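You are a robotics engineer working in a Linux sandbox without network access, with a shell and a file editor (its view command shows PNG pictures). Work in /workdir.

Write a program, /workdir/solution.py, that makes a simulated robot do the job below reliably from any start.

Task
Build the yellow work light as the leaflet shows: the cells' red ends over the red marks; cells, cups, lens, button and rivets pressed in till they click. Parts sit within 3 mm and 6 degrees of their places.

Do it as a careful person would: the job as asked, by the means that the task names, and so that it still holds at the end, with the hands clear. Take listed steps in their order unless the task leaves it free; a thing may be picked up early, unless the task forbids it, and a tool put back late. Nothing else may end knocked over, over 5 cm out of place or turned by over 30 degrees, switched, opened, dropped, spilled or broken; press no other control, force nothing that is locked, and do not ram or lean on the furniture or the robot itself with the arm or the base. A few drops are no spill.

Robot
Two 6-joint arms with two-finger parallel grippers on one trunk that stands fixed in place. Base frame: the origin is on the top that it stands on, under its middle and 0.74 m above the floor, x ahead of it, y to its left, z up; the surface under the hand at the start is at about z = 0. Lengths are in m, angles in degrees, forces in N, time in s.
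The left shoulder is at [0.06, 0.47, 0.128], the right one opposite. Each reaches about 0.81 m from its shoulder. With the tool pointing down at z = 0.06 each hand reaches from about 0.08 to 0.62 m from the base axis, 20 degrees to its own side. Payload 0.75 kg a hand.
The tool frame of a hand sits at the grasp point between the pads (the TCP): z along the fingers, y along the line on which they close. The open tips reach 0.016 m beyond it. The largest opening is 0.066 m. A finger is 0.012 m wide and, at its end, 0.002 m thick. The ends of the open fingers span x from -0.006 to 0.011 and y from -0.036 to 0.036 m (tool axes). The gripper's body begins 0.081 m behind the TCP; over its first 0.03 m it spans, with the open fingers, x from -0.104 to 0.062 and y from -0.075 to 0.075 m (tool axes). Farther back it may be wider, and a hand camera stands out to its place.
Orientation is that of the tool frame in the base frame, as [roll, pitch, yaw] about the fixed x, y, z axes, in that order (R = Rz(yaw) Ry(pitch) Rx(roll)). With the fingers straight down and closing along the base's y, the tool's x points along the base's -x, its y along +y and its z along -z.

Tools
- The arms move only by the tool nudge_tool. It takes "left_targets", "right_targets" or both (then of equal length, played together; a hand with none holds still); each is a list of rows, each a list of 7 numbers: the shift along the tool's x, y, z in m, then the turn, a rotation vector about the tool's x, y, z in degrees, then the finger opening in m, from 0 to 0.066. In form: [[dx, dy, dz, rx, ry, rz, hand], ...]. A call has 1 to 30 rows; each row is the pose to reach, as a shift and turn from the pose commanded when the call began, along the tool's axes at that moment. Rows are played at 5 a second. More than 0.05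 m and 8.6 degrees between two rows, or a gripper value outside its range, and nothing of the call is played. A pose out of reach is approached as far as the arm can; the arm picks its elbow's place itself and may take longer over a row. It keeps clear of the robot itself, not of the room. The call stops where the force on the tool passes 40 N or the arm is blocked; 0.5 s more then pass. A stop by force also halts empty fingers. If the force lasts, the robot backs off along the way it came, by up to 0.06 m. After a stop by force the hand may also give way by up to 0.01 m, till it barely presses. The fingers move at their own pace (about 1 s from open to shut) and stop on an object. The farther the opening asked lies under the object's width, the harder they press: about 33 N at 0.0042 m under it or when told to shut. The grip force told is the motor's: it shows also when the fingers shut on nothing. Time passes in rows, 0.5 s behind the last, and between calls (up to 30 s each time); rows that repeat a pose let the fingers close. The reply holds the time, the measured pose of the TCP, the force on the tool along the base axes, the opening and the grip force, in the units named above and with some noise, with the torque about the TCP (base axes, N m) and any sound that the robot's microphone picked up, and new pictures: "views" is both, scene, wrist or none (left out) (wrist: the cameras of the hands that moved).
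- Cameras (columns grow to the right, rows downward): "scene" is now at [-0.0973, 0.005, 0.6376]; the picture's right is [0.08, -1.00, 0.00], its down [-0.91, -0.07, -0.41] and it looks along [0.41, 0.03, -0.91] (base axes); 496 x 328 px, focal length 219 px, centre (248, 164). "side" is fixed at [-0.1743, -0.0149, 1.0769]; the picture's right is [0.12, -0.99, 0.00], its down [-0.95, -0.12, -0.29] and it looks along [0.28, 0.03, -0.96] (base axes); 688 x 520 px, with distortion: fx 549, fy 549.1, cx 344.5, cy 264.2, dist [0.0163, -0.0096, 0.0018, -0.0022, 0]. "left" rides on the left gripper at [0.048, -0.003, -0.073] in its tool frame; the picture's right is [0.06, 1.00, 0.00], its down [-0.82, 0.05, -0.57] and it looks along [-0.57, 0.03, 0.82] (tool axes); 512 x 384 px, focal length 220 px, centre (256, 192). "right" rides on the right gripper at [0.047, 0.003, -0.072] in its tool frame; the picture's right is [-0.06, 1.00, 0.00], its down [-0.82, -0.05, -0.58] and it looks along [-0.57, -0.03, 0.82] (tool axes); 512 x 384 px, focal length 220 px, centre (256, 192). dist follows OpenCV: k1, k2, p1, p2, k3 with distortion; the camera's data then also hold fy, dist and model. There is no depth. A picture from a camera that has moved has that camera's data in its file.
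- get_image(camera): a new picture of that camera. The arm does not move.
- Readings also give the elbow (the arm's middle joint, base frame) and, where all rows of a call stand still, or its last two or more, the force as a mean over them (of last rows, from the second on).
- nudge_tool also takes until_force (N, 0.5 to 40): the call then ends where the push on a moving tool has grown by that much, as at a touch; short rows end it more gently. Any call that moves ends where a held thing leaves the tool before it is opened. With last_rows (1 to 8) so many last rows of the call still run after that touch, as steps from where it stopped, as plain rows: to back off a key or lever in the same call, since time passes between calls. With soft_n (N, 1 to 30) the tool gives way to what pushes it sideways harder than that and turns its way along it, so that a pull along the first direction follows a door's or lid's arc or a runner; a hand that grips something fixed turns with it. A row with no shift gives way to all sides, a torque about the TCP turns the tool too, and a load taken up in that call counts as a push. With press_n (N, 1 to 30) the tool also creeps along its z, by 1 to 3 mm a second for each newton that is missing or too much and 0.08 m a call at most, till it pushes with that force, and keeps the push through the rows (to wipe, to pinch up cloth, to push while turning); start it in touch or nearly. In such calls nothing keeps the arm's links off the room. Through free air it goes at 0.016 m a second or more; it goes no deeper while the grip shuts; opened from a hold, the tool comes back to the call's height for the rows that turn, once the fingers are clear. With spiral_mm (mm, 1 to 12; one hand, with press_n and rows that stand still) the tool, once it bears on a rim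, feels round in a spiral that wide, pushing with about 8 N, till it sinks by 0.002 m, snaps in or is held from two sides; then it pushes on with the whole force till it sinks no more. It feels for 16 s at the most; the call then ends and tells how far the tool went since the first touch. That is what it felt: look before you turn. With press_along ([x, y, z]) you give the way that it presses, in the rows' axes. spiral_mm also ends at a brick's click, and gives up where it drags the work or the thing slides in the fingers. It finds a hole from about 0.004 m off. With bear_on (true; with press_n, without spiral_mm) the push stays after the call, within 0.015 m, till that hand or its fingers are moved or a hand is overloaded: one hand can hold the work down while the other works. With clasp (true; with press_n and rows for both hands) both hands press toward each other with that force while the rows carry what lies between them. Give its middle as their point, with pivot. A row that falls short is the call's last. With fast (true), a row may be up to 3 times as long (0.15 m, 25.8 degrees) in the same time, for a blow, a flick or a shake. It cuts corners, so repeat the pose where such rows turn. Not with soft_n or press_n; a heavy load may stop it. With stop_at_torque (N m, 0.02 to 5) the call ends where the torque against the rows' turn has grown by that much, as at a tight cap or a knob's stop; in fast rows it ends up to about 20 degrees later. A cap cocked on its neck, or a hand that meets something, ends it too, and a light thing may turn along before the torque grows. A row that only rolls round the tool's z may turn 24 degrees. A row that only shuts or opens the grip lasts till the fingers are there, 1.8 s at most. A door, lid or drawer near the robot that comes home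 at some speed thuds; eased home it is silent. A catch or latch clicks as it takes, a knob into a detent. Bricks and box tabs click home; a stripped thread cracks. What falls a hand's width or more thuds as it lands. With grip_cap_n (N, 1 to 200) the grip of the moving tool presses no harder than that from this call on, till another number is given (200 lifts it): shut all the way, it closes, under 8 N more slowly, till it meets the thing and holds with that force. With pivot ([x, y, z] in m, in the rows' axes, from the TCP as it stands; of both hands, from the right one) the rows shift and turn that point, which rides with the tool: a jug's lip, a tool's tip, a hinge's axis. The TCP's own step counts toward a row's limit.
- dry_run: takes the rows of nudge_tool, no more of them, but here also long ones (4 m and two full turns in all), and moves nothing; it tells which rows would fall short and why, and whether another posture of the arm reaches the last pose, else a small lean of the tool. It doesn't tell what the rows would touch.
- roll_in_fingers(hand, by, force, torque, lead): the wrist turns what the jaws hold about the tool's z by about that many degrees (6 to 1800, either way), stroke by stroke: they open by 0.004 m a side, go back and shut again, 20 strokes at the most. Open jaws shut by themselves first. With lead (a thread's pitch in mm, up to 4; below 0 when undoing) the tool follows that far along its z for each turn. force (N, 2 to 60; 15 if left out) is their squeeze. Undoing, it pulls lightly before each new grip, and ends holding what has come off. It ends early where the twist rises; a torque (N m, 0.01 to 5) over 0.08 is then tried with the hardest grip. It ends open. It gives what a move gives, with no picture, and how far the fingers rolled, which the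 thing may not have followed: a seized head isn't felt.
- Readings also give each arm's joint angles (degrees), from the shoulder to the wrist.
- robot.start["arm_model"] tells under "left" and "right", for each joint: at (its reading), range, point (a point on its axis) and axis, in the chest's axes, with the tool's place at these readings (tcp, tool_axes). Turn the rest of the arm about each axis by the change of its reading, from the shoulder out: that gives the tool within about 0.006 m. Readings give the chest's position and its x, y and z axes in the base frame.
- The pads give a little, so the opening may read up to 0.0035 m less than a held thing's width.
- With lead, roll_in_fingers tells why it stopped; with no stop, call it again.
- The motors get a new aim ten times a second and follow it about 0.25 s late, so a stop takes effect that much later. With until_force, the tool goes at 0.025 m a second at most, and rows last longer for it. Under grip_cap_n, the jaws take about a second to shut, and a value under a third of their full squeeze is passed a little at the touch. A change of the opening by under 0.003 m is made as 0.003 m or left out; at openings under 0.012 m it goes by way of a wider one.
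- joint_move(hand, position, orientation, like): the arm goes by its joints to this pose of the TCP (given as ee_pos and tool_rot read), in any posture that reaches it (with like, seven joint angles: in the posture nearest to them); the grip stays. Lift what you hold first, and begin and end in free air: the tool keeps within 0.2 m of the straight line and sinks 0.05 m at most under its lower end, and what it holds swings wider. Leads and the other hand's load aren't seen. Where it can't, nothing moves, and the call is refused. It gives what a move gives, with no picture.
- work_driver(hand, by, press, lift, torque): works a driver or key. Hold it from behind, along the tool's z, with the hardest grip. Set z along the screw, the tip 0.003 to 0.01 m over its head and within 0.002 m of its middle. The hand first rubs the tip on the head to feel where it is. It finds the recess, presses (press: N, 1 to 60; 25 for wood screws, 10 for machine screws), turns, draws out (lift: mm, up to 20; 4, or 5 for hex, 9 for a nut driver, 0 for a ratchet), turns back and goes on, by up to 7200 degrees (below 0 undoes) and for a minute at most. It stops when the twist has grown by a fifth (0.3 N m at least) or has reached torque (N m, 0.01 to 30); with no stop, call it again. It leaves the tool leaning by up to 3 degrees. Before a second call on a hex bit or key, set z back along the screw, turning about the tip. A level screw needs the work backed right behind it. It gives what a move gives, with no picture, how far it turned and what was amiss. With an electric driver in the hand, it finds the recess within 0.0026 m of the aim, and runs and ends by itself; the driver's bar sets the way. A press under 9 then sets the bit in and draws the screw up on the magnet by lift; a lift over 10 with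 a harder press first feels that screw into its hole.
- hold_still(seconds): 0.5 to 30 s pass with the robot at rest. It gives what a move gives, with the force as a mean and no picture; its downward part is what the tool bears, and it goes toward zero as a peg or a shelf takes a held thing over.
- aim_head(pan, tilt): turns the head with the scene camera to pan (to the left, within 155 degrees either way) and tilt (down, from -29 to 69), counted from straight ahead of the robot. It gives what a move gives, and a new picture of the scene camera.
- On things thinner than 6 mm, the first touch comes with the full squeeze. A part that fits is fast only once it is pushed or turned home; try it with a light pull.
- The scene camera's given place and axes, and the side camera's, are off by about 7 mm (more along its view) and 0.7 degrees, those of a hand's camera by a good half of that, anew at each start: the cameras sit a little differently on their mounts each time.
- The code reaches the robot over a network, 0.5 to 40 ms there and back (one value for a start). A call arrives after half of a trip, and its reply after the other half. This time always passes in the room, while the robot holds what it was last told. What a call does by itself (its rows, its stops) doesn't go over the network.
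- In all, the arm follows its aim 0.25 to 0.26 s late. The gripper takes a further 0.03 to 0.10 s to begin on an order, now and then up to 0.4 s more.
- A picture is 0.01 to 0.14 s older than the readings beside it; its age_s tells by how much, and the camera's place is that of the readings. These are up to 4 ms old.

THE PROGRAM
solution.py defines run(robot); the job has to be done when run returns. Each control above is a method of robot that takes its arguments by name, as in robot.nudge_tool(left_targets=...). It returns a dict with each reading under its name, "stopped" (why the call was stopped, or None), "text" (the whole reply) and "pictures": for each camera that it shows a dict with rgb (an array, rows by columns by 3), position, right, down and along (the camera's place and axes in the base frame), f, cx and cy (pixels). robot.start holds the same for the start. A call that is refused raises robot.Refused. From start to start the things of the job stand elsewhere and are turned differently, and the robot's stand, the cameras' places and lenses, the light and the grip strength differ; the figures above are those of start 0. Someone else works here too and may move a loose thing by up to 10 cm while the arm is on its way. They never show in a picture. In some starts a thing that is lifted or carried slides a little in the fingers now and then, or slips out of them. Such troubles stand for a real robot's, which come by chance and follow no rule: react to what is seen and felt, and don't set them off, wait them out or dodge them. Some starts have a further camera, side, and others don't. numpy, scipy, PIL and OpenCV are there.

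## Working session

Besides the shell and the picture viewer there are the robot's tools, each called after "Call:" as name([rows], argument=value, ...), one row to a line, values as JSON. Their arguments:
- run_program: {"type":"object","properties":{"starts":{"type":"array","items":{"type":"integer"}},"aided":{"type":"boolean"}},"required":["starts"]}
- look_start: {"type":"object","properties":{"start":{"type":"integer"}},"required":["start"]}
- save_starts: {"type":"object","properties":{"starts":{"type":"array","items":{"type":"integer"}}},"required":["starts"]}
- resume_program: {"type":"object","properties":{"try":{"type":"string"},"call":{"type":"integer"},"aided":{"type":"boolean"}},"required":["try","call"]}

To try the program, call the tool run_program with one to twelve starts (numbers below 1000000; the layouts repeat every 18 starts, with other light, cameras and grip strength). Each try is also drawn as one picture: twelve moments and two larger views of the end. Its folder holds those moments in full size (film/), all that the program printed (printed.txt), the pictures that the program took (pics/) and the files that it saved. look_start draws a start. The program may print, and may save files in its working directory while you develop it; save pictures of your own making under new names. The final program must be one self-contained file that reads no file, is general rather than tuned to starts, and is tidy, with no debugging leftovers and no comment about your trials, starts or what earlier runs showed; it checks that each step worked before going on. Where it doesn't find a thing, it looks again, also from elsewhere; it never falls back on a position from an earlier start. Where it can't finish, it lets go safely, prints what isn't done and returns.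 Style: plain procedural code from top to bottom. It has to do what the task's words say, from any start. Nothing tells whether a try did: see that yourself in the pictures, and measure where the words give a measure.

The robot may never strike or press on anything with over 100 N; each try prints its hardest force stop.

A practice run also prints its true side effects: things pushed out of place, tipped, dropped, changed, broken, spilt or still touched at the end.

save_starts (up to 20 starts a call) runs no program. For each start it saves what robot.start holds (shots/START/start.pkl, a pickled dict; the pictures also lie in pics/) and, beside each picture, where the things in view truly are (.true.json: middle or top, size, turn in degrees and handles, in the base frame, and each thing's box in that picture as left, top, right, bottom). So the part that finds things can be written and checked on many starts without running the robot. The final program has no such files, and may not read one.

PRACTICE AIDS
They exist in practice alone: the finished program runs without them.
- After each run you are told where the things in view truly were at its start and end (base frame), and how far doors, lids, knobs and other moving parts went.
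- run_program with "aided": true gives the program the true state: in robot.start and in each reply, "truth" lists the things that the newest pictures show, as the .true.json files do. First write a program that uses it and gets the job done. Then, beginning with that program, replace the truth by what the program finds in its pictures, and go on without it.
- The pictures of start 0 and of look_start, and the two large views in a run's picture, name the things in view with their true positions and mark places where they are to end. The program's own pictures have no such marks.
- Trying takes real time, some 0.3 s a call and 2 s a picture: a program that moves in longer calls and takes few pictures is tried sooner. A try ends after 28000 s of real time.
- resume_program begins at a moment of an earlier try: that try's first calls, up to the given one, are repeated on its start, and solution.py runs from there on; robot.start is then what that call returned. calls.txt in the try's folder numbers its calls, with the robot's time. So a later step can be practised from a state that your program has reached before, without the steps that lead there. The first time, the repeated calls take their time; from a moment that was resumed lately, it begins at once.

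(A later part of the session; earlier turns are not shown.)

```bash
cd /workdir && ls -R src tools exp | head -80 && cat src/10_geom.py src/20_shapes.py src/25_parts.py
```

```text
exp:
e1.py
e2.py
e3.py
e4.py
e5.py
e6.py
f2.py
f3.py
f_arm.py
f_fing.py
f_front.py
f_strip.py
lay.py
lib4.py
look.py
rect.py
shapes0.py

src:
10_geom.py
20_shapes.py
25_parts.py
30_vision.py
35_fingers.py
40_arms.py

tools:
ba_back.py
base.py
data.py
dev.py
kin.py
mk.sh
mont.py
pfit.py
truth.py
import cv2
import numpy as np
from scipy.spatial.transform import Rotation

# Lengths are in mm and angles in degrees, except where they meet the robot's own calls.
# A pose is a 4 x 4 matrix; a step is a shift and a rotation vector in a pose's own axes.

RAD = np.pi / 180


def shift(x=0.0, y=0.0, z=0.0):
    pose = np.eye(4)
    pose[:3, 3] = x, y, z
    return pose


def turn(x=0.0, y=0.0, z=0.0):
    pose = np.eye(4)
    pose[:3, :3] = cv2.Rodrigues(np.array([x, y, z], float) * RAD)[0]
    return pose


def inv(pose):
    back = np.eye(4)
    back[:3, :3] = pose[:3, :3].T
    back[:3, 3] = -pose[:3, :3].T @ pose[:3, 3]
    return back


def apply(pose, points):
    return np.asarray(points, float) @ pose[:3, :3].T + pose[:3, 3]


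def stepped(pose, step):
    return pose @ shift(*step[:3]) @ turn(*step[3:])


def step_between(a, b):
    between = inv(a) @ b
    return np.r_[between[:3, 3], Rotation.from_matrix(between[:3, :3]).as_rotvec(degrees=True)]


def flat(x, y, yaw, z=0.0):
    return shift(x, y, z) @ turn(z=yaw)


def heading(vector):
    return np.arctan2(vector[1], vector[0]) / RAD


def wrap(angle):
    return (angle + 180) % 360 - 180


def unit(vectors):
    return vectors / np.maximum(np.linalg.norm(vectors, axis=-1, keepdims=True), 1e-9)


def angle_between(a, b):
    return np.arccos(np.clip(unit(a) @ unit(b), -1, 1)) / RAD


# ---------------------------------------------------------------------------------------------
# The parts' shapes, as boxes and upright cones
# ---------------------------------------------------------------------------------------------

# Each surface's colour beside the mat's: the middle and spread of the logarithms of its
# brightness, of red over blue, and of green over both.
COLOURS = {
    "mat": ((-0.25, 0.01, 0.0), (0.33, 0.06, 0.035)),
    "yellow": ((-0.25, 1.35, 0.38), (0.45, 0.45, 0.16)),
    "bore": ((-1.45, 2.1, 0.62), (0.4, 0.55, 0.25)),
    "red": ((-0.6, 1.1, -0.36), (0.4, 0.4, 0.15)),
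    "orange": ((-0.5, 1.55, 0.0), (0.4, 0.4, 0.12)),
    "green": ((-0.45, -0.1, 0.38), (0.45, 0.2, 0.15)),
    "board": ((-0.7, -0.15, 0.3), (0.4, 0.2, 0.13)),
    "white": ((0.22, 0.22, -0.01), (0.25, 0.08, 0.04)),
    "grey": ((0.0, 0.2, 0.0), (0.25, 0.07, 0.04)),
    "black": ((-0.9, 0.18, -0.01), (0.35, 0.1, 0.05)),
    "hole": ((-1.8, 0.12, 0.0), (0.45, 0.2, 0.08)),
    "blue": ((-0.3, -0.4, -0.07), (0.3, 0.2, 0.06)),
    "lens": ((0.2, 0.12, 0.0), (0.15, 0.06, 0.04)),
    "chrome": ((0.0, 0.2, 0.0), (0.7, 0.08, 0.04)),
    "amber": ((0.08, 0.8, 0.23), (0.25, 0.3, 0.12)),
}
SURFACES = list(COLOURS)


def box(x0, x1, y0, y1, z0, z1, surface, edges=True):
    return "box", (min(x0, x1), min(y0, y1), z0, max(x0, x1), max(y0, y1), z1), surface, edges


def cone(x, y, z0, z1, r0, r1, surface, edges=True):
    return "cone", (x, y, z0, z1, r0, r1), surface, edges


def spot(x, y, z, radius, surface):
    return cone(x, y, z, z + 0.02, radius, radius, surface)


def along_line(a, b, spacing):
    a, b = np.array(a, float), np.array(b, float)
    count = max(1, int(np.linalg.norm(b - a) / spacing))
    points = a + np.outer((np.arange(count) + 0.5) / count, b - a)
    return np.c_[points, np.tile(unit(b - a), (count, 1))]


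def shape(solids, spacing):
    """Gathers solids into arrays, with points and directions along their sharp edges."""
    edges = []
    for kind, size, _, _ in (solid for solid in solids if solid[3]):
        if kind == "box":
            x0, y0, z0, x1, y1, z1 = size
            ring = [(x0, y0), (x1, y0), (x1, y1), (x0, y1)]
            for a, b in zip(ring, ring[1:] + ring[:1]):
                edges.append(along_line((*a, z1), (*b, z1), spacing))
                if z1 - z0 > 0.3:
                    edges += [along_line((*a, z0), (*b, z0), spacing), along_line((*a, z0), (*a, z1), spacing)]
        else:
            x, y, z0, z1, r0, r1 = size
            for z, r in [(z1, r1), (z0, r0)][:1 + (z1 - z0 > 0.3)]:
                a = np.linspace(0, 2 * np.pi, max(14, int(2 * np.pi * r / spacing)), endpoint=False)
                edges.append(np.c_[x + r * np.cos(a), y + r * np.sin(a), z + 0 * a, -np.sin(a), np.cos(a), 0 * a])
    boxes, cones = ([solid for solid in solids if solid[0] == kind] for kind in ("box", "cone"))
    return {
        "boxes": np.array([solid[1] for solid in boxes], np.float32).reshape(-1, 6),
        "cones": np.array([solid[1] for solid in cones], float).reshape(-1, 6),
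        "flanks": [solid[1] for solid in cones if solid[3] and solid[1][3] - solid[1][2] > 2],
        "surfaces": np.array([SURFACES.index(solid[2]) for solid in boxes + cones]),
        "edges": np.vstack(edges),
        "spacing": spacing,
    }




SIDES = (-1, 1)
CORNERS = [(96 * i, 19 * j) for i in SIDES for j in SIDES]
LAMPS = (-51, -17, 17, 51)


def back_solids():
    solids = [box(-105, 105, -28, 28, 0, 3.2, "yellow")]
    for side in SIDES:
        solids += [box(-105, 105, 25 * side, 28 * side, 0, 13.7, "yellow"),
                   box(102 * side, 105 * side, -28, 28, 0, 13.7, "yellow"),
                   box(64, 84, 11.5 * side, 18.5 * side, 3, 20.5, "yellow")]
        solids += [cone(x, 17 * side, 3, 24.5, 4, 4, "yellow") for x in (-83, 49)]
        solids += [box(x - 2, x + 2, 9.3 * side, 12 * side, 3, 14, "yellow", False) for x in (-83, -35, -10, 38)]
        for x in (-41.6, 31.2):
            solids += [box(x - a, x + a, 18 * side - b, 18 * side + b, 3, 3.24, "white", False) for a, b in ((4, 1), (1, 4))]
    for x, y in CORNERS:
        solids += [cone(x, y, 3, 42.3, 5.1, 5.1, "yellow"), cone(x, y, 42.3, 44.3, 5.1, 4.4, "yellow"), spot(x, y, 44.3, 3.1, "bore")]
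    solids += [cone(x, 17, 24.5, 31.4, 2.5, 2.5, "yellow") for x in (-83, 49)]
    solids += [box(x, x + 21, -24.5, 24.5, 3.2, 3.22, "red") for x in (-47, 26)]
    solids += [box(x, x + 2.2, -7, 7, 3, 18, "red", False) for x in (-26, 47)]
    solids += [box(x, x + 3, -7, 7, 3, 18, "yellow", False) for x in (-95, -22)]
    return solids


def strip_solids():
    solids = [box(-72, 72, -24, 24, 8, 8.8, "white"), box(-56, 56, 19, 23, 8.8, 8.82, "blue")]
    solids += [spot(66 * side, 17, 8.8, 2.9, "black") for side in SIDES]
    for x in LAMPS:
        solids += [cone(x, 0, 8.8, 12.3, 5, 4, "white", False), spot(x, 0, 12.35, 2.5, "amber")]
    return solids


SOLIDS = {
    "back": back_solids(),
    "cell": [cone(0, 0, -32.5, 21.3, 9, 9, "green"), cone(0, 0, 21.3, 32.5, 9, 9, "red")],
    "switch": [box(-14, 14, -20, 20, 0, 2, "board"), box(-8, 8, -8, 8, 2, 18, "black"), cone(0, 0, 18, 23.2, 3, 3, "white")]
    + [box(8 * side, 12.4 * side, -5, 5, 2, 4, "chrome", False) for side in SIDES],
    "strip": strip_solids(),
    "cup": [cone(0, 0, 0, 7, 7, 15, "mat", False), cone(0, 0, 7, 15.9, 15, 15, "mat", False), spot(0, 0, 16, 15, "chrome")],
    "front": [box(-105, 105, -28, 28, 0, 34, "black"), box(-86, 52, -16, 16, 34, 34.02, "hole"), spot(74, 0, 34, 8.5, "hole")]
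    + [spot(x, y, 34, 2.8, "hole") for x, y in CORNERS],
    "lens": [box(-71, 71, -17.9, 17.9, 3, 11, "lens")],
    "button": [cone(0, 0, 0, 17, 8, 8, "orange")],
    "rivet": [cone(0, 0, 0, 1.5, 0.8, 2.5, "white"), cone(0, 0, 1.5, 14, 2.5, 2.5, "white"), cone(0, 0, 14, 23, 6.1, 6.1, "white")],
}
SHAPES = {kind: shape(solids, 1.2 if kind in ("switch", "cup", "button", "rivet") else 2.5) for kind, solids in SOLIDS.items()}
```

```bash
cd /workdir && cat src/30_vision.py src/35_fingers.py src/40_arms.py
```

```text
# ---------------------------------------------------------------------------------------------
# Fitting shapes to pictures
# ---------------------------------------------------------------------------------------------

def colour_features(rgb):
    """Brightness and two colour ratios of every pixel, counted from the blue mat's."""
    r, g, b = np.log(rgb + 8).transpose(2, 0, 1)
    features = np.dstack([(r + g + b) / 3, r - b, g - (r + b) / 2])
    some = features[::4, ::4].reshape(-1, 3)
    mat = some[(some[:, 0] > 4.2) & (some[:, 1] < -0.1) & (abs(some[:, 2]) < 0.12)]
    if len(mat) < 50:
        return features - np.float32([5.0, -0.27, 0.02])
    return features - np.median(mat, axis=0)


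def make_view(picture, pose):
    rgb = cv2.GaussianBlur(np.asarray(picture["rgb"], np.float32), (0, 0), 0.7)
    return {
        "rgb": rgb,
        "features": colour_features(rgb),
        "pose": pose,
        "f": picture["f"],
        "centre": np.array([picture["cx"], picture["cy"]]) - 0.5,
        "open": np.ones(rgb.shape[:2], np.float32),
        "maps": {},
    }


def project(view, points):
    """Pixels of points given in the camera's axes."""
    return view["centre"] + view["f"] * points[..., :2] / np.maximum(points[..., 2:], 1.0)


def rays(view, pixels):
    pixels = np.asarray(pixels, float)
    return np.concatenate([(pixels - view["centre"]) / view["f"], np.ones(pixels.shape[:-1] + (1,))], axis=-1)


def sample(image, pixels):
    spots = np.ascontiguousarray(pixels, np.float32).reshape(len(pixels), -1, 2)
    return cv2.remap(image, spots, None, cv2.INTER_LINEAR).reshape(pixels.shape[:-1] + image.shape[2:])


def likeness(view, surface):
    if surface not in view["maps"]:
        middle, spread = np.float32(COLOURS[SURFACES[surface]])
        off = (view["features"] - middle) / spread
        view["maps"][surface] = (1 + np.einsum("ijk,ijk->ij", off, off) / 6) ** -4.5
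    return view["maps"][surface]


def share(view, inner, outer):
    """For each pixel, how surely it shows the surface `inner` rather than `outer` or a stranger."""
    if (inner, outer) not in view["maps"]:
        own = likeness(view, inner)
        view["maps"][inner, outer] = own / (own + likeness(view, outer) + 0.004)
    return view["maps"][inner, outer]


def cast(solid, origin, directions):
    """Where rays first meet a shape: their lengths and the surfaces that they meet."""
    d = np.where(abs(directions) < 1e-9, 1e-9, directions)
    boxes, slow = solid["boxes"], np.float32(1 / d)
    enter, leave = np.float32(0), np.float32(np.inf)
    for axis in range(3):
        a = np.float32(boxes[:, axis] - origin[axis]) * slow[:, axis, None]
        b = np.float32(boxes[:, axis + 3] - origin[axis]) * slow[:, axis, None]
        enter, leave = np.maximum(enter, np.minimum(a, b)), np.minimum(leave, np.maximum(a, b))
    x, y, z0, z1, r0, r1 = solid["cones"].T
    dx, dy, dz = d[:, :1], d[:, 1:2], d[:, 2:]
    x, y, slope = origin[0] - x, origin[1] - y, (r1 - r0) / (z1 - z0)
    r = r0 + slope * (origin[2] - z0)
    a, b, c = dx * dx + dy * dy - (slope * dz) ** 2, x * dx + y * dy - r * slope * dz, x * x + y * y - r * r
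    low, high = (z0 - origin[2]) / dz, (z1 - origin[2]) / dz
    first, last = np.minimum(low, high), np.maximum(low, high)
    with np.errstate(invalid="ignore", divide="ignore"):
        flank = (-b - np.sqrt(b * b - a * c)) / a
        flank = np.where((flank >= first) & (flank <= last), flank, np.inf)
    cones = np.where((a * first + 2 * b) * first + c <= 0, first, flank)
    lengths = np.c_[np.where(enter <= leave, enter, np.inf), np.where(cones > 0, cones, np.inf)]
    nearest = lengths.argmin(axis=1)
    return lengths[np.arange(len(d)), nearest], solid["surfaces"][nearest]


def render(view, bodies, pixels):
    """The depth, the surface and the body's number that the camera would see at these pixels."""
    directions = rays(view, pixels)
    depth, surface, owner = np.full(len(pixels), np.inf), np.zeros(len(pixels), int), np.full(len(pixels), -1)
    for number, (solid, pose) in enumerate(bodies):
        eye = inv(pose) @ view["pose"]
        lengths, surfaces = cast(solid, eye[:3, 3], directions @ eye[:3, :3].T)
        nearer = lengths < depth
        depth[nearer], surface[nearer], owner[nearer] = lengths[nearer], surfaces[nearer], number
    return depth, surface, owner


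def image_normals(view, seen, edges):
    pixels = project(view, apply(seen, edges[:, :3]))
    ahead = project(view, apply(seen, edges[:, :3] + 0.1 * edges[:, 3:])) - pixels
    return pixels, unit(ahead)[:, ::-1] * (1, -1), np.linalg.norm(ahead, axis=1) * 10


def outline(view, solid, pose, others=()):
    """The shape's visible edges between two surfaces; each one's normal leads from `inner` to `outer`."""
    if "inner" in solid:
        return solid
    seen = inv(view["pose"]) @ pose
    eye = inv(seen)[:3, 3]
    edges = [solid["edges"]]
    for x, y, z0, z1, r0, r1 in solid["flanks"]:
        radius, distance = r0 + (r1 - r0) * (eye[2] - z0) / (z1 - z0), np.hypot(eye[0] - x, eye[1] - y)
        for side in (-1, 1) if distance > abs(radius) + 0.5 else ():
            a = np.arctan2(eye[1] - y, eye[0] - x) + side * np.arccos(radius / distance)
            ends = [(x + r * np.cos(a), y + r * np.sin(a), z) for r, z in ((r0, z0), (r1, z1))]
            edges.append(along_line(*ends, solid["spacing"]))
    edges = np.vstack(edges)
    pixels, normals, stretch = image_normals(view, seen, edges)
    depth = apply(seen, edges[:, :3])[:, 2]
    keep = (depth > 20) & (sample(view["open"], pixels) > 0.99)
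    edges, pixels, normals, stretch, depth = (a[keep] for a in (edges, pixels, normals, stretch, depth)) if keep.any() else (
        a[:1] for a in (edges, pixels, normals, stretch, depth))
    bodies = [(solid, pose), *others]
    (near_a, face_a, own_a), (near_b, face_b, own_b) = (render(view, bodies, pixels + s * normals) for s in (-0.25, 0.25))
    flip = (own_a != 0) | ((own_b == 0) & (face_a == 0))
    edges[flip, 3:] *= -1
    normals[flip] *= -1
    inner, outer = np.where(flip, face_b, face_a), np.where(flip, face_a, face_b)
    keep = keep.any() & (inner != outer) & (np.maximum(near_a, near_b) > depth - 1.5) & ((own_a == 0) | (own_b == 0))
    edges, pixels, normals, stretch, inner, outer = (a[keep] for a in (edges, pixels, normals, stretch, inner, outer))
    wide = (render(view, bodies, pixels - 2 * normals)[1] == inner) & (render(view, bodies, pixels + 2 * normals)[1] == outer)
    weight = np.minimum(stretch * solid["spacing"] / 3, 1)
    return {"edges": edges[wide], "inner": inner[wide], "outer": outer[wide], "weight": weight[wide]}


def shares(view, lines, pixels):
    values = np.zeros(pixels.shape[:-1], np.float32)
    for inner, outer in set(zip(lines["inner"], lines["outer"])):
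        chosen = (lines["inner"] == inner) & (lines["outer"] == outer)
        values[chosen] = sample(share(view, inner, outer), pixels[chosen])
    return values


def find_edges(view, lines, pixels, normals, reach):
    """Looks along each normal for an edge of the right colours: its offset and how sure it is."""
    offsets = np.arange(-2 * round(reach) - 5, 2 * round(reach) + 6) / 2
    spots = pixels[:, None] + offsets[None, :, None] * normals[:, None]
    sideways = normals[:, None, ::-1] * (1, -1)
    profile = sum(sample(view["rgb"], spots + s * sideways) for s in (-1, 0, 1)) / 3
    slope = np.linalg.norm(profile[:, 2:] - profile[:, :-2], axis=2)[:, 3:-3]
    inside, clear = shares(view, lines, spots), sample(view["open"], spots)
    contrast = np.maximum(inside[:, :-10] - inside[:, 10:], 0) * clear[:, :-10] * clear[:, 10:]
    before, here, after = slope[:, :-2], slope[:, 1:-1], slope[:, 2:]
    sure = np.sqrt(contrast) * (here >= before) * (here > after) * here / (here + 6)
    best = (sure * (0.2 + here / (here.max(axis=1, keepdims=True) + 1e-6)) * np.exp(-(offsets[5:-5] / reach) ** 2)).argmax(axis=1)
    before, here, after, sure = (a[np.arange(len(best)), best] for a in (before, here, after, sure))
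    fraction = np.clip((after - before) / (2 * (2 * here - before - after) + 1e-6), -0.5, 0.5)
    return offsets[5:-5][best] + fraction / 2, sure


def edge_slopes(view, seen, points, normals):
    """How far each edge moves along its normal for a small step of the body."""
    at = apply(seen, points)
    pull = np.c_[normals, -(normals * at[:, :2]).sum(axis=1) / at[:, 2]] * view["f"] / at[:, 2:] @ seen[:3, :3]
    return np.c_[pull, np.cross(points, pull) * RAD]


def belief(pose, spread, axes=None):
    """A pose with its certainty, from the spreads of its six freedoms along `axes` (the base's if none)."""
    into = np.kron(np.eye(2), (pose if axes is None else inv(axes) @ pose)[:3, :3]) / np.array(spread, float)[:, None]
    return pose, into.T @ into


def refine(view, solid, pose, prior, others=(), reaches=(6, 4, 2.5, 2)):
    """Draws a shape's edges onto the picture's, held by a prior belief."""
    result = {"pose": pose, "score": 0.0, "count": 0.0, "certainty": np.zeros((6, 6))}
    for number, reach in enumerate(reaches):
        if number in (0, len(reaches) // 2):
            lines = outline(view, solid, pose, others)
        if len(lines["edges"]) < 6:
            return dict(result, score=0.0)
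        points, seen = lines["edges"][:, :3], inv(view["pose"]) @ pose
        pixels, normals, _ = image_normals(view, seen, lines["edges"])
        offsets, sure = find_edges(view, lines, pixels, normals, reach)
        found = pixels + offsets[:, None] * normals
        for scale in (reach / 2, reach / 3, reach / 4):
            seen = inv(view["pose"]) @ pose
            miss = ((found - project(view, apply(seen, points))) * normals).sum(axis=1)
            weight = lines["weight"] * sure / (1 + (miss / scale) ** 2) ** 2
            slopes = edge_slopes(view, seen, points, normals)
            certainty = slopes.T @ (slopes * weight[:, None])
            pose = stepped(pose, np.linalg.solve(certainty + prior[1], slopes.T @ (weight * miss)
                                                 + prior[1] @ step_between(pose, prior[0])))
        count = (lines["weight"] * np.minimum(2 * sure, 1) * np.exp(-(miss / 1.2) ** 2)).sum()
        result = {"pose": pose, "score": count / lines["weight"].sum(), "count": count, "certainty": certainty,
                  "lines": lines, "found": found, "normals": normals, "miss": miss, "weight": weight}
    return result


def slide(view, solid, pose, radius, others=()):
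    """Slides a shape's outline over the picture by up to `radius` pixels: the best match and its pose."""
    lines = outline(view, solid, pose, others)
    if len(lines["edges"]) < 6:
        return 0.0, pose
    lines = {key: value[::len(value) // 200 + 1] for key, value in lines.items()}
    pixels, normals, _ = image_normals(view, inv(view["pose"]) @ pose, lines["edges"])
    steps = np.arange(-(radius // 2), radius // 2 + 1) * 2.0
    grid = np.stack(np.meshgrid(steps, steps), axis=-1).reshape(-1, 2)
    spots = [np.float32(pixels + s * normals)[:, None] + np.float32(grid) for s in (-2, 2)]
    match = (shares(view, lines, spots[0]) - shares(view, lines, spots[1])) * sample(view["open"], spots[1])
    score = lines["weight"] @ match / (lines["weight"].sum() + 5) * (1 - 0.1 * (grid ** 2).sum(axis=1) / (radius + 1) ** 2)
    middle = pixels.mean(axis=0)
    old, new = (view["pose"][:3, :3] @ rays(view, p) for p in (middle, middle + grid[score.argmax()]))
    depth = apply(inv(view["pose"]) @ pose, lines["edges"][:, :3])[:, 2].mean()
    level = old[2] / new[2] if max(old[2], new[2]) < -0.4 else 1.0
    return score.max(), shift(*((new * level - old) * depth)) @ pose




# ---------------------------------------------------------------------------------------------
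# The fingers as a hand's camera sees them
# ---------------------------------------------------------------------------------------------

# Points of a finger in the tool's axes, with y counted outward from the finger's gripping face.
FINGER_EDGES = np.array([[(14.4, 13.7, -12.6), (8.8, 2.3, 14.5)], [(7.0, 0.0, 16.35), (0.0, 0.0, 16.2)],
                         [(-2.3, 0.2, 13.8), (-23.6, 6.1, -45.2)]])
FINGER_HULLS = (
    [(8.5, 0, 16.3), (8.5, 1.6, 16.1), (-1.5, 0, 16.1), (20, 25, -40), (20, 5, -40), (-28, 7, -57), (-28, 40, -57)],
    [(x, y, z) for x, z in ((20, -38), (24, -42), (25.5, -47), (25, -54), (17, -60)) for y in (7, 34)],
    [(x, y, z) for x, z in ((17, -60), (-28, -57), (-45, -75), (0, -70)) for y in (8, 60)],
)
TIP = shift(3.5, 0, 16)


def finger_points(points, side, opening):
    return np.asarray(points, float) * (1, side, 1) + (0, side * opening / 2, 0)


def finger_lines(opening):
    edges = np.vstack([along_line(*finger_points(ends, side, opening)[::-side], 1.5)
                       for side in (-1, 1) for ends in FINGER_EDGES])
    count = len(edges)
    return {"edges": edges, "inner": np.full(count, SURFACES.index("black")), "outer": np.zeros(count, int),
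            "weight": np.ones(count)}


def fit_mount(picture, nominal, opening):
    """Finds from the fingers' outline where the camera truly sits on its hand."""
    view, lines = make_view(picture, nominal), finger_lines(opening)
    prior = belief(np.eye(4), (6, 6, 6, 0.3, 0.3, 0.3))
    fits = [refine(view, lines, shift(x, y, z), prior, reaches=(14, 8, 5, 3, 2, 2))
            for x in (-7, 0, 7) for y in (-7, 0, 7) for z in (-7, 0, 7)]
    best = max(fits, key=lambda fit: fit["score"])
    return best["score"], inv(best["pose"]) @ nominal


def hide_fingers(view, mount, opening):
    hidden = np.zeros(view["open"].shape, np.uint8)
    for side in (-1, 1):
        for hull in FINGER_HULLS:
            pixels = project(view, apply(inv(mount), finger_points(hull, side, opening)))
            cv2.fillConvexPoly(hidden, cv2.convexHull(np.round(np.clip(pixels, -5000, 5000)).astype(np.int32)), 1)
    view["open"] = np.float32(1 - cv2.dilate(hidden, np.ones((5, 5), np.uint8)))


# ---------------------------------------------------------------------------------------------
# The arms
# ---------------------------------------------------------------------------------------------

SHOULDERS = {"left": np.array([60, 470, 128.1]), "right": np.array([60, -470, 128.1])}
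UPPER_ARM, ELBOW_OFFSET, FOREARM, WRIST_TO_TCP = 300.0, 59.55, 300.0, 199.8
LOWEST = np.array([-170, -95, 30, -165, 12, -168])
HIGHEST = np.array([170, 66, 172, 165, 120, 168])
FRICTION = np.array([0.2, 0.95, 0.65, 0.35, 0.35, 0.3])


def forward(hand, q):
    """The tool's pose for the angles of waist, shoulder, elbow, forearm, wrist and hand."""
    return (shift(*SHOULDERS[hand]) @ turn(z=q[0]) @ turn(y=q[1]) @ shift(ELBOW_OFFSET, 0, UPPER_ARM) @ turn(y=q[2])
            @ shift(z=FOREARM) @ turn(z=q[3]) @ turn(y=q[4]) @ turn(z=q[5]) @ shift(z=WRIST_TO_TCP))


def inverse(hand, pose):
    wrist = pose[:3, 3] - WRIST_TO_TCP * pose[:3, 2] - SHOULDERS[hand]
    upper, bend = np.hypot(UPPER_ARM, ELBOW_OFFSET), np.arctan2(ELBOW_OFFSET, UPPER_ARM)
    knee = np.arccos(np.clip((wrist @ wrist - upper ** 2 - FOREARM ** 2) / (2 * upper * FOREARM), -1, 1))
    shoulder = (np.arctan2(np.hypot(*wrist[:2]), wrist[2]) - bend
                - np.arctan2(FOREARM * np.sin(knee), upper + FOREARM * np.cos(knee)))
    arm = np.array([heading(wrist), shoulder / RAD, (knee + bend) / RAD])
    rest = (turn(z=arm[0]) @ turn(y=arm[1] + arm[2])).T @ pose
    return np.r_[arm, heading(rest[:2, 2]), np.arccos(np.clip(rest[2, 2], -1, 1)) / RAD, heading(rest[2, :2] * (-1, 1))]


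def joints_for(arm, pose):
    """The motors' angles that truly bring the tool to a pose."""
    return inverse(arm["hand"], pose) - arm["offsets"]


def in_range(q, margin=0.0):
    return bool(np.all(q > LOWEST + margin) and np.all(q < HIGHEST - margin))


def tool(arm):
    return forward(arm["hand"], arm["joints"] + arm["offsets"])


def read_pose(reply, hand):
    pose = shift(*np.array(reply[hand + "_ee_pos"]) * 1000)
    pose[:3, :3] = Rotation.from_euler("xyz", reply[hand + "_tool_rot"], degrees=True).as_matrix()
    return pose


def given_pose(picture):
    pose = shift(*np.array(picture["position"]) * 1000)
    pose[:3, :3] = Rotation.from_matrix(np.array([picture["right"], picture["down"], picture["along"]]).T).as_matrix()
    return pose
```

```bash
cd /workdir && cat exp/lib4.py exp/e6.py tools/dev.py tools/data.py tools/truth.py tools/mk.sh
```

```text
import pickle,time
LOG=[]
def down(x,y,z,yaw=0,pitch=0): return shift(x,y,z)@turn(z=yaw)@turn(y=pitch)@turn(y=180)
def play(robot,arm,cs,op=66,**kw):
    h=arm['hand']; T0=forward(h,arm['cmd']); rows=[]
    for c in cs:
        s=step_between(T0,forward(h,c)); rows.append([*map(float,s[:3]/1000),*map(float,s[3:]),op/1000])
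    r=robot.nudge_tool(**{h+'_targets':rows},**kw); q0=arm['joints']; c0=arm['cmd']
    arm['cmd']=cs[-1]; arm['joints']=inverse(h,read_pose(r,h))
    LOG.append((arm.get('tag',''),dict(r,hand=h,cmd=arm['cmd'],q=arm['joints'],c0=c0,q0=q0))); return r
def go(robot,arm,c,hold=0,**kw):
    h=arm['hand']; c0=arm['cmd']; n=1
    while True:
        cs=[c0+(c-c0)*k/n for k in range(n+1)]; T=[forward(h,x) for x in cs]; S=np.array([step_between(a,b) for a,b in zip(T,T[1:])])
        if np.linalg.norm(S[:,:3],axis=1).max()<45 and np.linalg.norm(S[:,3:],axis=1).max()<8: break
        n+=1
    cs=cs[1:]+[c]*hold
    while len(cs)>20: play(robot,arm,cs[:18]); cs=cs[18:]
    return play(robot,arm,cs,**kw)
def run(robot):
    try: main(robot)
    finally: pickle.dump(LOG,open('log.pkl','wb'))
def main(robot):
    np.set_printoptions(precision=2,suppress=True,linewidth=200)
    t0=time.time(); LOG.append(('start',robot.start)); rng=np.random.default_rng(0)
    A={h:dict(hand=h,joints=inverse(h,read_pose(robot.start,h)),cmd=inverse(h,read_pose(robot.start,h)),offsets=np.zeros(6)) for h in('left','right')}
    go(robot,A['left'],inverse('left',down(300,480,260)))
    arm=A['right']; h='right'; go(robot,arm,inverse(h,down(240,0,160,0)))
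    T0=forward(h,arm['cmd'])
    for T in(down(70,-40,60,0),down(14,-88,20,90)):
        s=step_between(T0,T); r=robot.dry_run(right_targets=[[*map(float,s[:3]/1000),*map(float,s[3:]),0.066]]); print({k:v for k,v in r.items() if k!='pictures'})
    if robot.start['left_ee_pos'][1]>0.2:
        LAG=np.array([0.2,0.2,0.6,0.2,-0.25,0.15])
        for name,kick,early,fs in(('plain',[0,0,0,0,0,0],0,(.6,.3,.15,.05,0,0)),('kick',[-.8,-2,0,1.2,1,-1.2],1,(.6,.3,.15,.05,0,0)),('kickslow',[-.8,-2,0,0,1,-1.2],1,(.7,.5,.35,.25,.15,.07,0,0)),('quick',[-.8,-2,0,0,1,-1.2],0,(.4,0,0))):
            E=[]; kick=np.array(kick,float); arm['tag']=name
            for k in range(11):
                T=down(240+rng.normal()*1.2,rng.normal()*1.2,80,rng.normal()*.5); g=inverse(h,T)+LAG; top=inverse(h,shift(z=20)@T)+LAG
                if k==0: go(robot,arm,top)
                side=kick*[1,0,0,1,0,1]; top=top+kick-side
                play(robot,arm,[top+side]*3+[g+(top-g)*f+side*(0 if early else f) for f in fs])
                e=step_between(T,forward(h,arm['joints'])); E.append(np.r_[T[:3,:3]@e[:3],T[:3,:3]@e[3:],arm['joints']-g+LAG]); arm['cmd']=arm['joints']+LAG
            E=np.array(E[1:]); print(name,'rms',np.sqrt((E**2).mean(0)))
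    else:
        def show(t,r): print(t,r['right_ee_pos'],'F',r.get('right_mean force',r['right_force']),'T',r['right_torque'],'lag',arm['cmd']-arm['joints'],r['stopped'])
        def g2(z,op=0,hold=2,**kw):
            c=inverse(h,down(200,-30,z,0)); n=max(1,int(np.linalg.norm(forward(h,c)[:3,3]-forward(h,arm['cmd'])[:3,3])/10)+1)
            return play(robot,arm,[arm['cmd']+(c-arm['cmd'])*(k+1)/n for k in range(n)]+[c]*hold,op=op,**kw)
        for z in(60,30,20,10,0,-10,-20,-30,-10,10,30,60): show(z,g2(z))
        r=g2(-20,hold=0,until_force=4); show('until',r); print(r['text'][-300:])
        arm['cmd']=arm['joints']; show('up',g2(50)); show('down',g2(35))
        arm['cmd']=arm['joints']+[0,.2,.6,0,-.25,0]; show('touch',g2(18))
        r=play(robot,arm,[arm['cmd']]*10,op=0,press_n=20); show('press',r); print(r['text'][-400:])
        r=play(robot,arm,[arm['cmd']]*3,op=0); show('rest',r)
        show('up',g2(70)); show('down',g2(55))
import sys,glob,time
sys.path.insert(0,'/workdir/tools')
for _f in('10_geom','20_shapes','25_parts','30_vision','35_fingers'): exec(open(f'/workdir/src/{_f}.py').read())
from data import *
from mont import mont
np.set_printoptions(precision=2,suppress=True,linewidth=200)
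def given(p):
    T=np.eye(4); T[:3,:3]=Rotation.from_matrix(np.array([p['right'],p['down'],p['along']]).T).as_matrix(); T[:3,3]=np.array(p['position'])*1000; return T
def toolpose(r,h):
    T=np.eye(4); T[:3,:3]=Rotation.from_euler('xyz',r[h+'_tool_rot'],degrees=True).as_matrix(); T[:3,3]=np.array(r[h+'_ee_pos'])*1000; return T
def draw(view,res,s=2,box=None,txt=''):
    im=np.clip(view['rgb'][:,:,::-1]*(0.6+0.4*view['open'][:,:,None]),0,255).astype(np.uint8); im=cv2.resize(im,None,fx=s,fy=s,interpolation=cv2.INTER_CUBIC)
    for r in res if isinstance(res,list) else [res]:
        if 'lines' not in r: continue
        px=project(view,apply(inv(view['pose'])@r['pose'],r['lines']['edges'][:,:3]))
        for p,w,lw in zip(px,r['weight'],r['lines']['weight']):
            cv2.circle(im,tuple(int(v) for v in (p+.5)*s*16-8),14,(0,255,0) if w>0.2*lw else (255,0,255),-1,cv2.LINE_AA,4)
    if box is not None: im=im[int(box[1]*s):int(box[3]*s),int(box[0]*s):int(box[2]*s)]
    return label(im,txt)
def dark_mask(view):
    d=(view['features'][:,:,0]<-0.7)&(abs(view['features'][:,:,1]-0.25)<0.35); d[:120]=0
    n,lab=cv2.connectedComponents(d.astype(np.uint8)); m=np.isin(lab,[k for k in set(lab[-1])|set(lab[200:,0])|set(lab[200:,-1]) if k])
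    view['open']=1-cv2.dilate(m.astype(np.uint8),np.ones((7,7))).astype(np.float32)

def nominal(h):
    side=1 if h=='left' else -1
    T=np.eye(4); r=unit(np.array([side*0.0595,0.998,0])); a=unit(np.array([-0.574,side*0.0343,0.818])); T[:3,:3]=Rotation.from_matrix(np.array([r,np.cross(a,r),a]).T).as_matrix(); T[:3,3]=47.5,-3*side,-72.5; return T
_M={}
def mount_of(run,h):
    if (run,h) not in _M:
        v=[v for v in load(run) if v['cam']==h][0]; _M[run,h]=fit_mount(v['pic'],nominal(h),v['r'][h+'_opening']*1000)[1]
    return _M[run,h]
def hview(v):
    h=v['cam']; M=mount_of(v['run'],h); view=make_view(v['pic'],toolpose(v['r'],h)@M); hide_fingers(view,M,v['r'][h+'_opening']*1000); return view
import pickle,glob,numpy as np,cv2
def load(run):
    d=glob.glob(f'/workdir/runs/{run:03d}_*')[0]
    L=pickle.load(open(d+'/log.pkl','rb')); out=[]
    for tag,r in L:
        for c,p in r['pictures'].items():
            out.append(dict(tag=tag,cam=c,pic=p,r=r,run=run))
    return out
def bgr(v): return np.ascontiguousarray(v['pic']['rgb'][:,:,::-1])
def label(im,t):
    im=im.copy(); cv2.putText(im,str(t),(4,18),0,0.6,(0,0,0),3); cv2.putText(im,str(t),(4,18),0,0.6,(0,255,255),1); return im
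def grid(im,box,s,step=10):
    x0,y0,x1,y1=box; z=cv2.resize(im[y0:y1,x0:x1],None,fx=s,fy=s,interpolation=cv2.INTER_CUBIC)
    for x in range(-(-x0//step)*step,x1,step):
        X=int((x-x0)*s)
        cv2.line(z,(X,0),(X,8),(0,0,0),1)
        if x%(2*step)==0: cv2.putText(z,str(x),(X-12,22),0,0.4,(0,0,0),1)
        for y in range(-(-y0//step)*step,y1,step): cv2.circle(z,(X,int((y-y0)*s)),1,(255,0,255),-1)
    for y in range(-(-y0//step)*step,y1,step):
        Y=int((y-y0)*s); cv2.putText(z,str(y),(0,Y+4),0,0.4,(0,0,0),1)
    return z
import json,glob
def truth(s):
    out=[]
    for f in sorted(glob.glob(f'/workdir/shots/{s}/pics/*.true.json')):
        for t in json.load(open(f))['things']:
            if not any(o['name']==t['name'] and o['centre']==t['centre'] for o in out): out.append(t)
    return sorted(out,key=lambda t:t['name'])
#!/bin/bash
cat "$@" > /workdir/solution.py
```

Call:
run_program(starts=[4,1])

```text
start 4: the program ran to its end; ended at 106 s after 52 calls; force stops 0; side effects: none; picture: runs/009_start4/film.png
truly, at the start (base frame, m): work light back middle [0.272, 0.086, 0.022], turned -89.0 degrees; switch board middle [0.201, 0.191, 0.012], turned 70.0 degrees; lamp strip middle [0.155, -0.246, 0.006], turned -163.0 degrees; work light front middle [0.39, -0.155, 0.017], turned 104.0 degrees; lithium cell middle [0.403, 0.228, 0.009], turned -175.0 degrees; lithium cell middle [0.396, 0.48, 0.009], turned -28.0 degrees; beam cup middle [0.355, 0.146, 0.008], turned -16.0 degrees; beam cup middle [0.301, -0.098, 0.008], turned -68.0 degrees; beam cup middle [0.116, 0.077, 0.008], turned 122.0 degrees; beam cup middle [0.305, -0.348, 0.008], turned -168.0 degrees; bar lens middle [0.409, 0.075, 0.006], turned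 -89.0 degrees; rubber button middle [0.216, 0.434, 0.009], turned -98.0 degrees; push rivet middle [0.198, 0.238, 0.006], turned 60.0 degrees; push rivet middle [0.428, 0.429, 0.006], turned -29.0 degrees; push rivet middle [0.2, 0.077, 0.006], turned -121.0 degrees; push rivet middle [0.102, 0.274, 0.006], turned -154.0 degrees
truly, at the end (base frame, m): work light back middle [0.272, 0.086, 0.022], turned -89.0 degrees; switch board middle [0.201, 0.191, 0.012], turned 70.0 degrees; lamp strip middle [0.155, -0.246, 0.006], turned -163.0 degrees; work light front middle [0.39, -0.155, 0.017], turned 104.0 degrees; lithium cell middle [0.403, 0.228, 0.009], turned -175.0 degrees; lithium cell middle [0.396, 0.48, 0.009], turned -28.0 degrees; beam cup middle [0.355, 0.146, 0.008], turned -16.0 degrees; beam cup middle [0.301, -0.098, 0.008], turned -68.0 degrees; beam cup middle [0.116, 0.077, 0.008], turned 122.0 degrees; beam cup middle [0.305, -0.348, 0.008], turned -168.0 degrees; bar lens middle [0.409, 0.075, 0.006], turned -89.0 degrees; rubber button middle [0.216, 0.434, 0.009], turned -98.0 degrees; push rivet middle [0.198, 0.238, 0.006], turned 60.0 degrees; push rivet middle [0.428, 0.429, 0.006], turned -29.0 degrees; push rivet middle [0.2, 0.077, 0.006], turned -121.0 degrees; push rivet middle [0.102, 0.274, 0.006], turned -154.0 degrees
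{'stopped': None, 'text': 'every row is in reach', 'every row is in reach': ''}
{'stopped': None, 'text': "right hand would fall short: row 1 (row 1: the arm would meet the robot's body; short by 0.063 m and 20.0 degrees; no clear posture reaches the last pose from here; it does with the tool turned by [-11.0, 11.0, 0.0] degrees about the base axes)", 'right hand would fall short': "row 1 (row 1: the arm would meet the robot's body; short by 0.063 m and 20.0 degrees; no clear posture reaches the last pose from here; it does with the tool turned by [-11.0, 11.0, 0.0] degrees about the base axes)"}
plain rms [0.8  0.59 2.73 0.25 0.21 0.21 0.14 0.29 0.16 0.15 0.21 0.31]
kick rms [2.05 1.24 2.76 0.4  0.22 0.15 0.21 0.19 0.44 0.19 0.18 0.22]
kickslow rms [1.22 0.98 1.72 0.27 0.08 0.19 0.15 0.26 0.42 0.04 0.32 0.27]
quick rms [1.79 1.23 2.08 0.33 0.18 0.18 0.22 0.27 0.47 0.09 0.43 0.29]

start 1: the program ran to its end; ended at 37 s after 24 calls; force stops 1, the hardest at 50 N; side effects: none; picture: runs/009_start1/film.png
truly, at the start (base frame, m): work light back middle [0.362, -0.215, 0.022], turned -103.0 degrees; switch board middle [0.493, -0.003, 0.012], turned -18.0 degrees; lamp strip middle [0.363, -0.432, 0.006], turned 1.0 degrees; work light front middle [0.48, -0.214, 0.017], turned -91.0 degrees; lithium cell middle [0.312, 0.254, 0.009], turned 157.0 degrees; lithium cell middle [0.551, 0.255, 0.009], turned 30.0 degrees; beam cup middle [0.187, -0.103, 0.008], turned -22.0 degrees; beam cup middle [0.384, -0.052, 0.008], turned -5.0 degrees; beam cup middle [0.22, -0.388, 0.008], turned 120.0 degrees; beam cup middle [0.118, -0.204, 0.008], turned -44.0 degrees; bar lens middle [0.493, 0.144, 0.006], turned -94.0 degrees; rubber button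 middle [0.468, -0.062, 0.009], turned 13.0 degrees; push rivet middle [0.246, 0.22, 0.006], turned -169.0 degrees; push rivet middle [0.257, 0.149, 0.012], turned 16.0 degrees; push rivet middle [0.368, 0.059, 0.006], turned -150.0 degrees; push rivet middle [0.423, 0.247, 0.006], turned -113.0 degrees
truly, at the end (base frame, m): work light back middle [0.362, -0.215, 0.022], turned -103.0 degrees; switch board middle [0.493, -0.003, 0.012], turned -18.0 degrees; lamp strip middle [0.363, -0.432, 0.006], turned 1.0 degrees; work light front middle [0.48, -0.214, 0.017], turned -91.0 degrees; lithium cell middle [0.312, 0.254, 0.009], turned 157.0 degrees; lithium cell middle [0.551, 0.255, 0.009], turned 30.0 degrees; beam cup middle [0.187, -0.103, 0.008], turned -22.0 degrees; beam cup middle [0.384, -0.052, 0.008], turned -5.0 degrees; beam cup middle [0.22, -0.388, 0.008], turned 120.0 degrees; beam cup middle [0.118, -0.204, 0.008], turned -44.0 degrees; bar lens middle [0.493, 0.144, 0.006], turned -94.0 degrees; rubber button middle [0.468, -0.062, 0.009], turned 13.0 degrees; push rivet middle [0.246, 0.22, 0.006], turned -169.0 degrees; push rivet middle [0.257, 0.149, 0.012], turned 16.0 degrees; push rivet middle [0.368, 0.059, 0.006], turned -150.0 degrees; push rivet middle [0.423, 0.247, 0.006], turned -113.0 degrees
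0.51, 0.23, 0.03] lag [ 0.11  3.61  1.23  0.37 -3.89  0.23] None
-30 [0.2027, -0.0274, 0.0145] F [-2.97, -8.07, 29.68] T [-0.69, 0.41, 0.06] lag [ 0.12  4.69  1.51  0.27 -4.97  0.3 ] None
-10 [0.202, -0.0302, 0.0148] F [-1.42, -3.22, -0.74] T [0.33, -0.03, -0.02] lag [ 0.13  2.65  0.78  0.29 -2.92  0.29] None
10 [0.2009, -0.0335, 0.0246] F [0.0, 0.9, -7.19] T [0.41, -0.07, -0.01] lag [ 0.1   1.29  0.9   0.35 -3.15  0.25] None
30 [0.2008, -0.0337, 0.0446] F [-0.1, 0.94, -7.12] T [0.32, -0.05, -0.02] lag [ 0.11  1.26  0.93  0.3  -3.05  0.29] None
60 [0.2005, -0.0336, 0.0737] F [0.44, 1.68, -7.5] T [0.36, -0.05, -0.03] lag [ 0.07  1.01  1.14  0.29 -3.    0.28] None
until [0.202, -0.0302, 0.0731] F [0.4, 1.0, -1.0] T [0.18, -0.09, -0.02] lag [  0.13   8.18   5.8    0.27 -13.79   0.34] stopped in row 2 (right hand): the force on the tool changed by as much as was asked; the commanded pose now lies on the row's line, as far along as the tool got
 0.128]
chest axes: [[1.0, 0.0, 0.0], [0.0, 1.0, 0.0], [0.0, 0.0, 1.0]]
head pan, tilt: [-12.0, 48.5]
stops so far: 1, the hardest at 50 N
stopped in row 2 (right hand): the force on the tool changed by as much as was asked; the commanded pose now lies on the row's line, as far along as the tool got
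up [0.2023, -0.0284, 0.0571] F [0.76, 1.82, 4.94] T [-0.34, 0.0, 0.03] lag [-0.01  0.77  0.19  0.56  0.05  0.07] None
down [0.2027, -0.027, 0.0425] F [0.69, 2.09, 5.0] T [-0.34, 0.05, 0.03] lag [-0.    0.64  0.48  0.54 -0.02  0.07] None
touch [0.1998, -0.0271, 0.0217] F [0.63, 2.05, 4.9] T [-0.36, 0.02, 0.03] lag [ 0.01  0.12  0.58 -0.39 -0.29 -0.  ] None
press [0.2003, -0.0269, 0.0143] F [-0.97, -3.0, 19.45] T [-0.48, 0.03, 0.04] lag [ 0.08 -0.37 -0.16 -0.42  1.36  0.08] None
0.48, 0.03, 0.04]
right_opening: 0.0
right_grasp_force: 0.1
right_joint angles: [72.3, 29.5, 0.0, 89.6, 0.4, 60.1, 72.3]
right_elbow: [0.1211, -0.2801, 0.36]
right joints allow a turn about the tool's z of: [100.0, -240.0]
chest position: [0.0001, 0.0001, 0.128]
chest axes: [[1.0, 0.0, 0.0001], [0.0, 1.0, 0.0], [-0.0001, 0.0, 1.0]]
head pan, tilt: [-12.0, 48.5]
stops so far: 1, the hardest at 50 N
rest [0.2003, -0.0269, 0.0143] F [-1.56, -5.33, 20.78] T [-0.48, 0.04, 0.03] lag [ 0.09 -0.31 -0.26 -0.46  1.5   0.12] None
up [0.1978, -0.0326, 0.0395] F [0.24, 0.8, -7.47] T [0.3, -0.15, 0.02] lag [-0.01 -2.71 -1.79 -0.37  2.93 -0.05] None
down [0.1995, -0.0284, 0.0383] F [1.0, 4.78, 2.75] T [-0.34, 0.09, 0.03] lag [ 0.06 -1.57 -0.84 -0.46  2.39  0.05] None
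```

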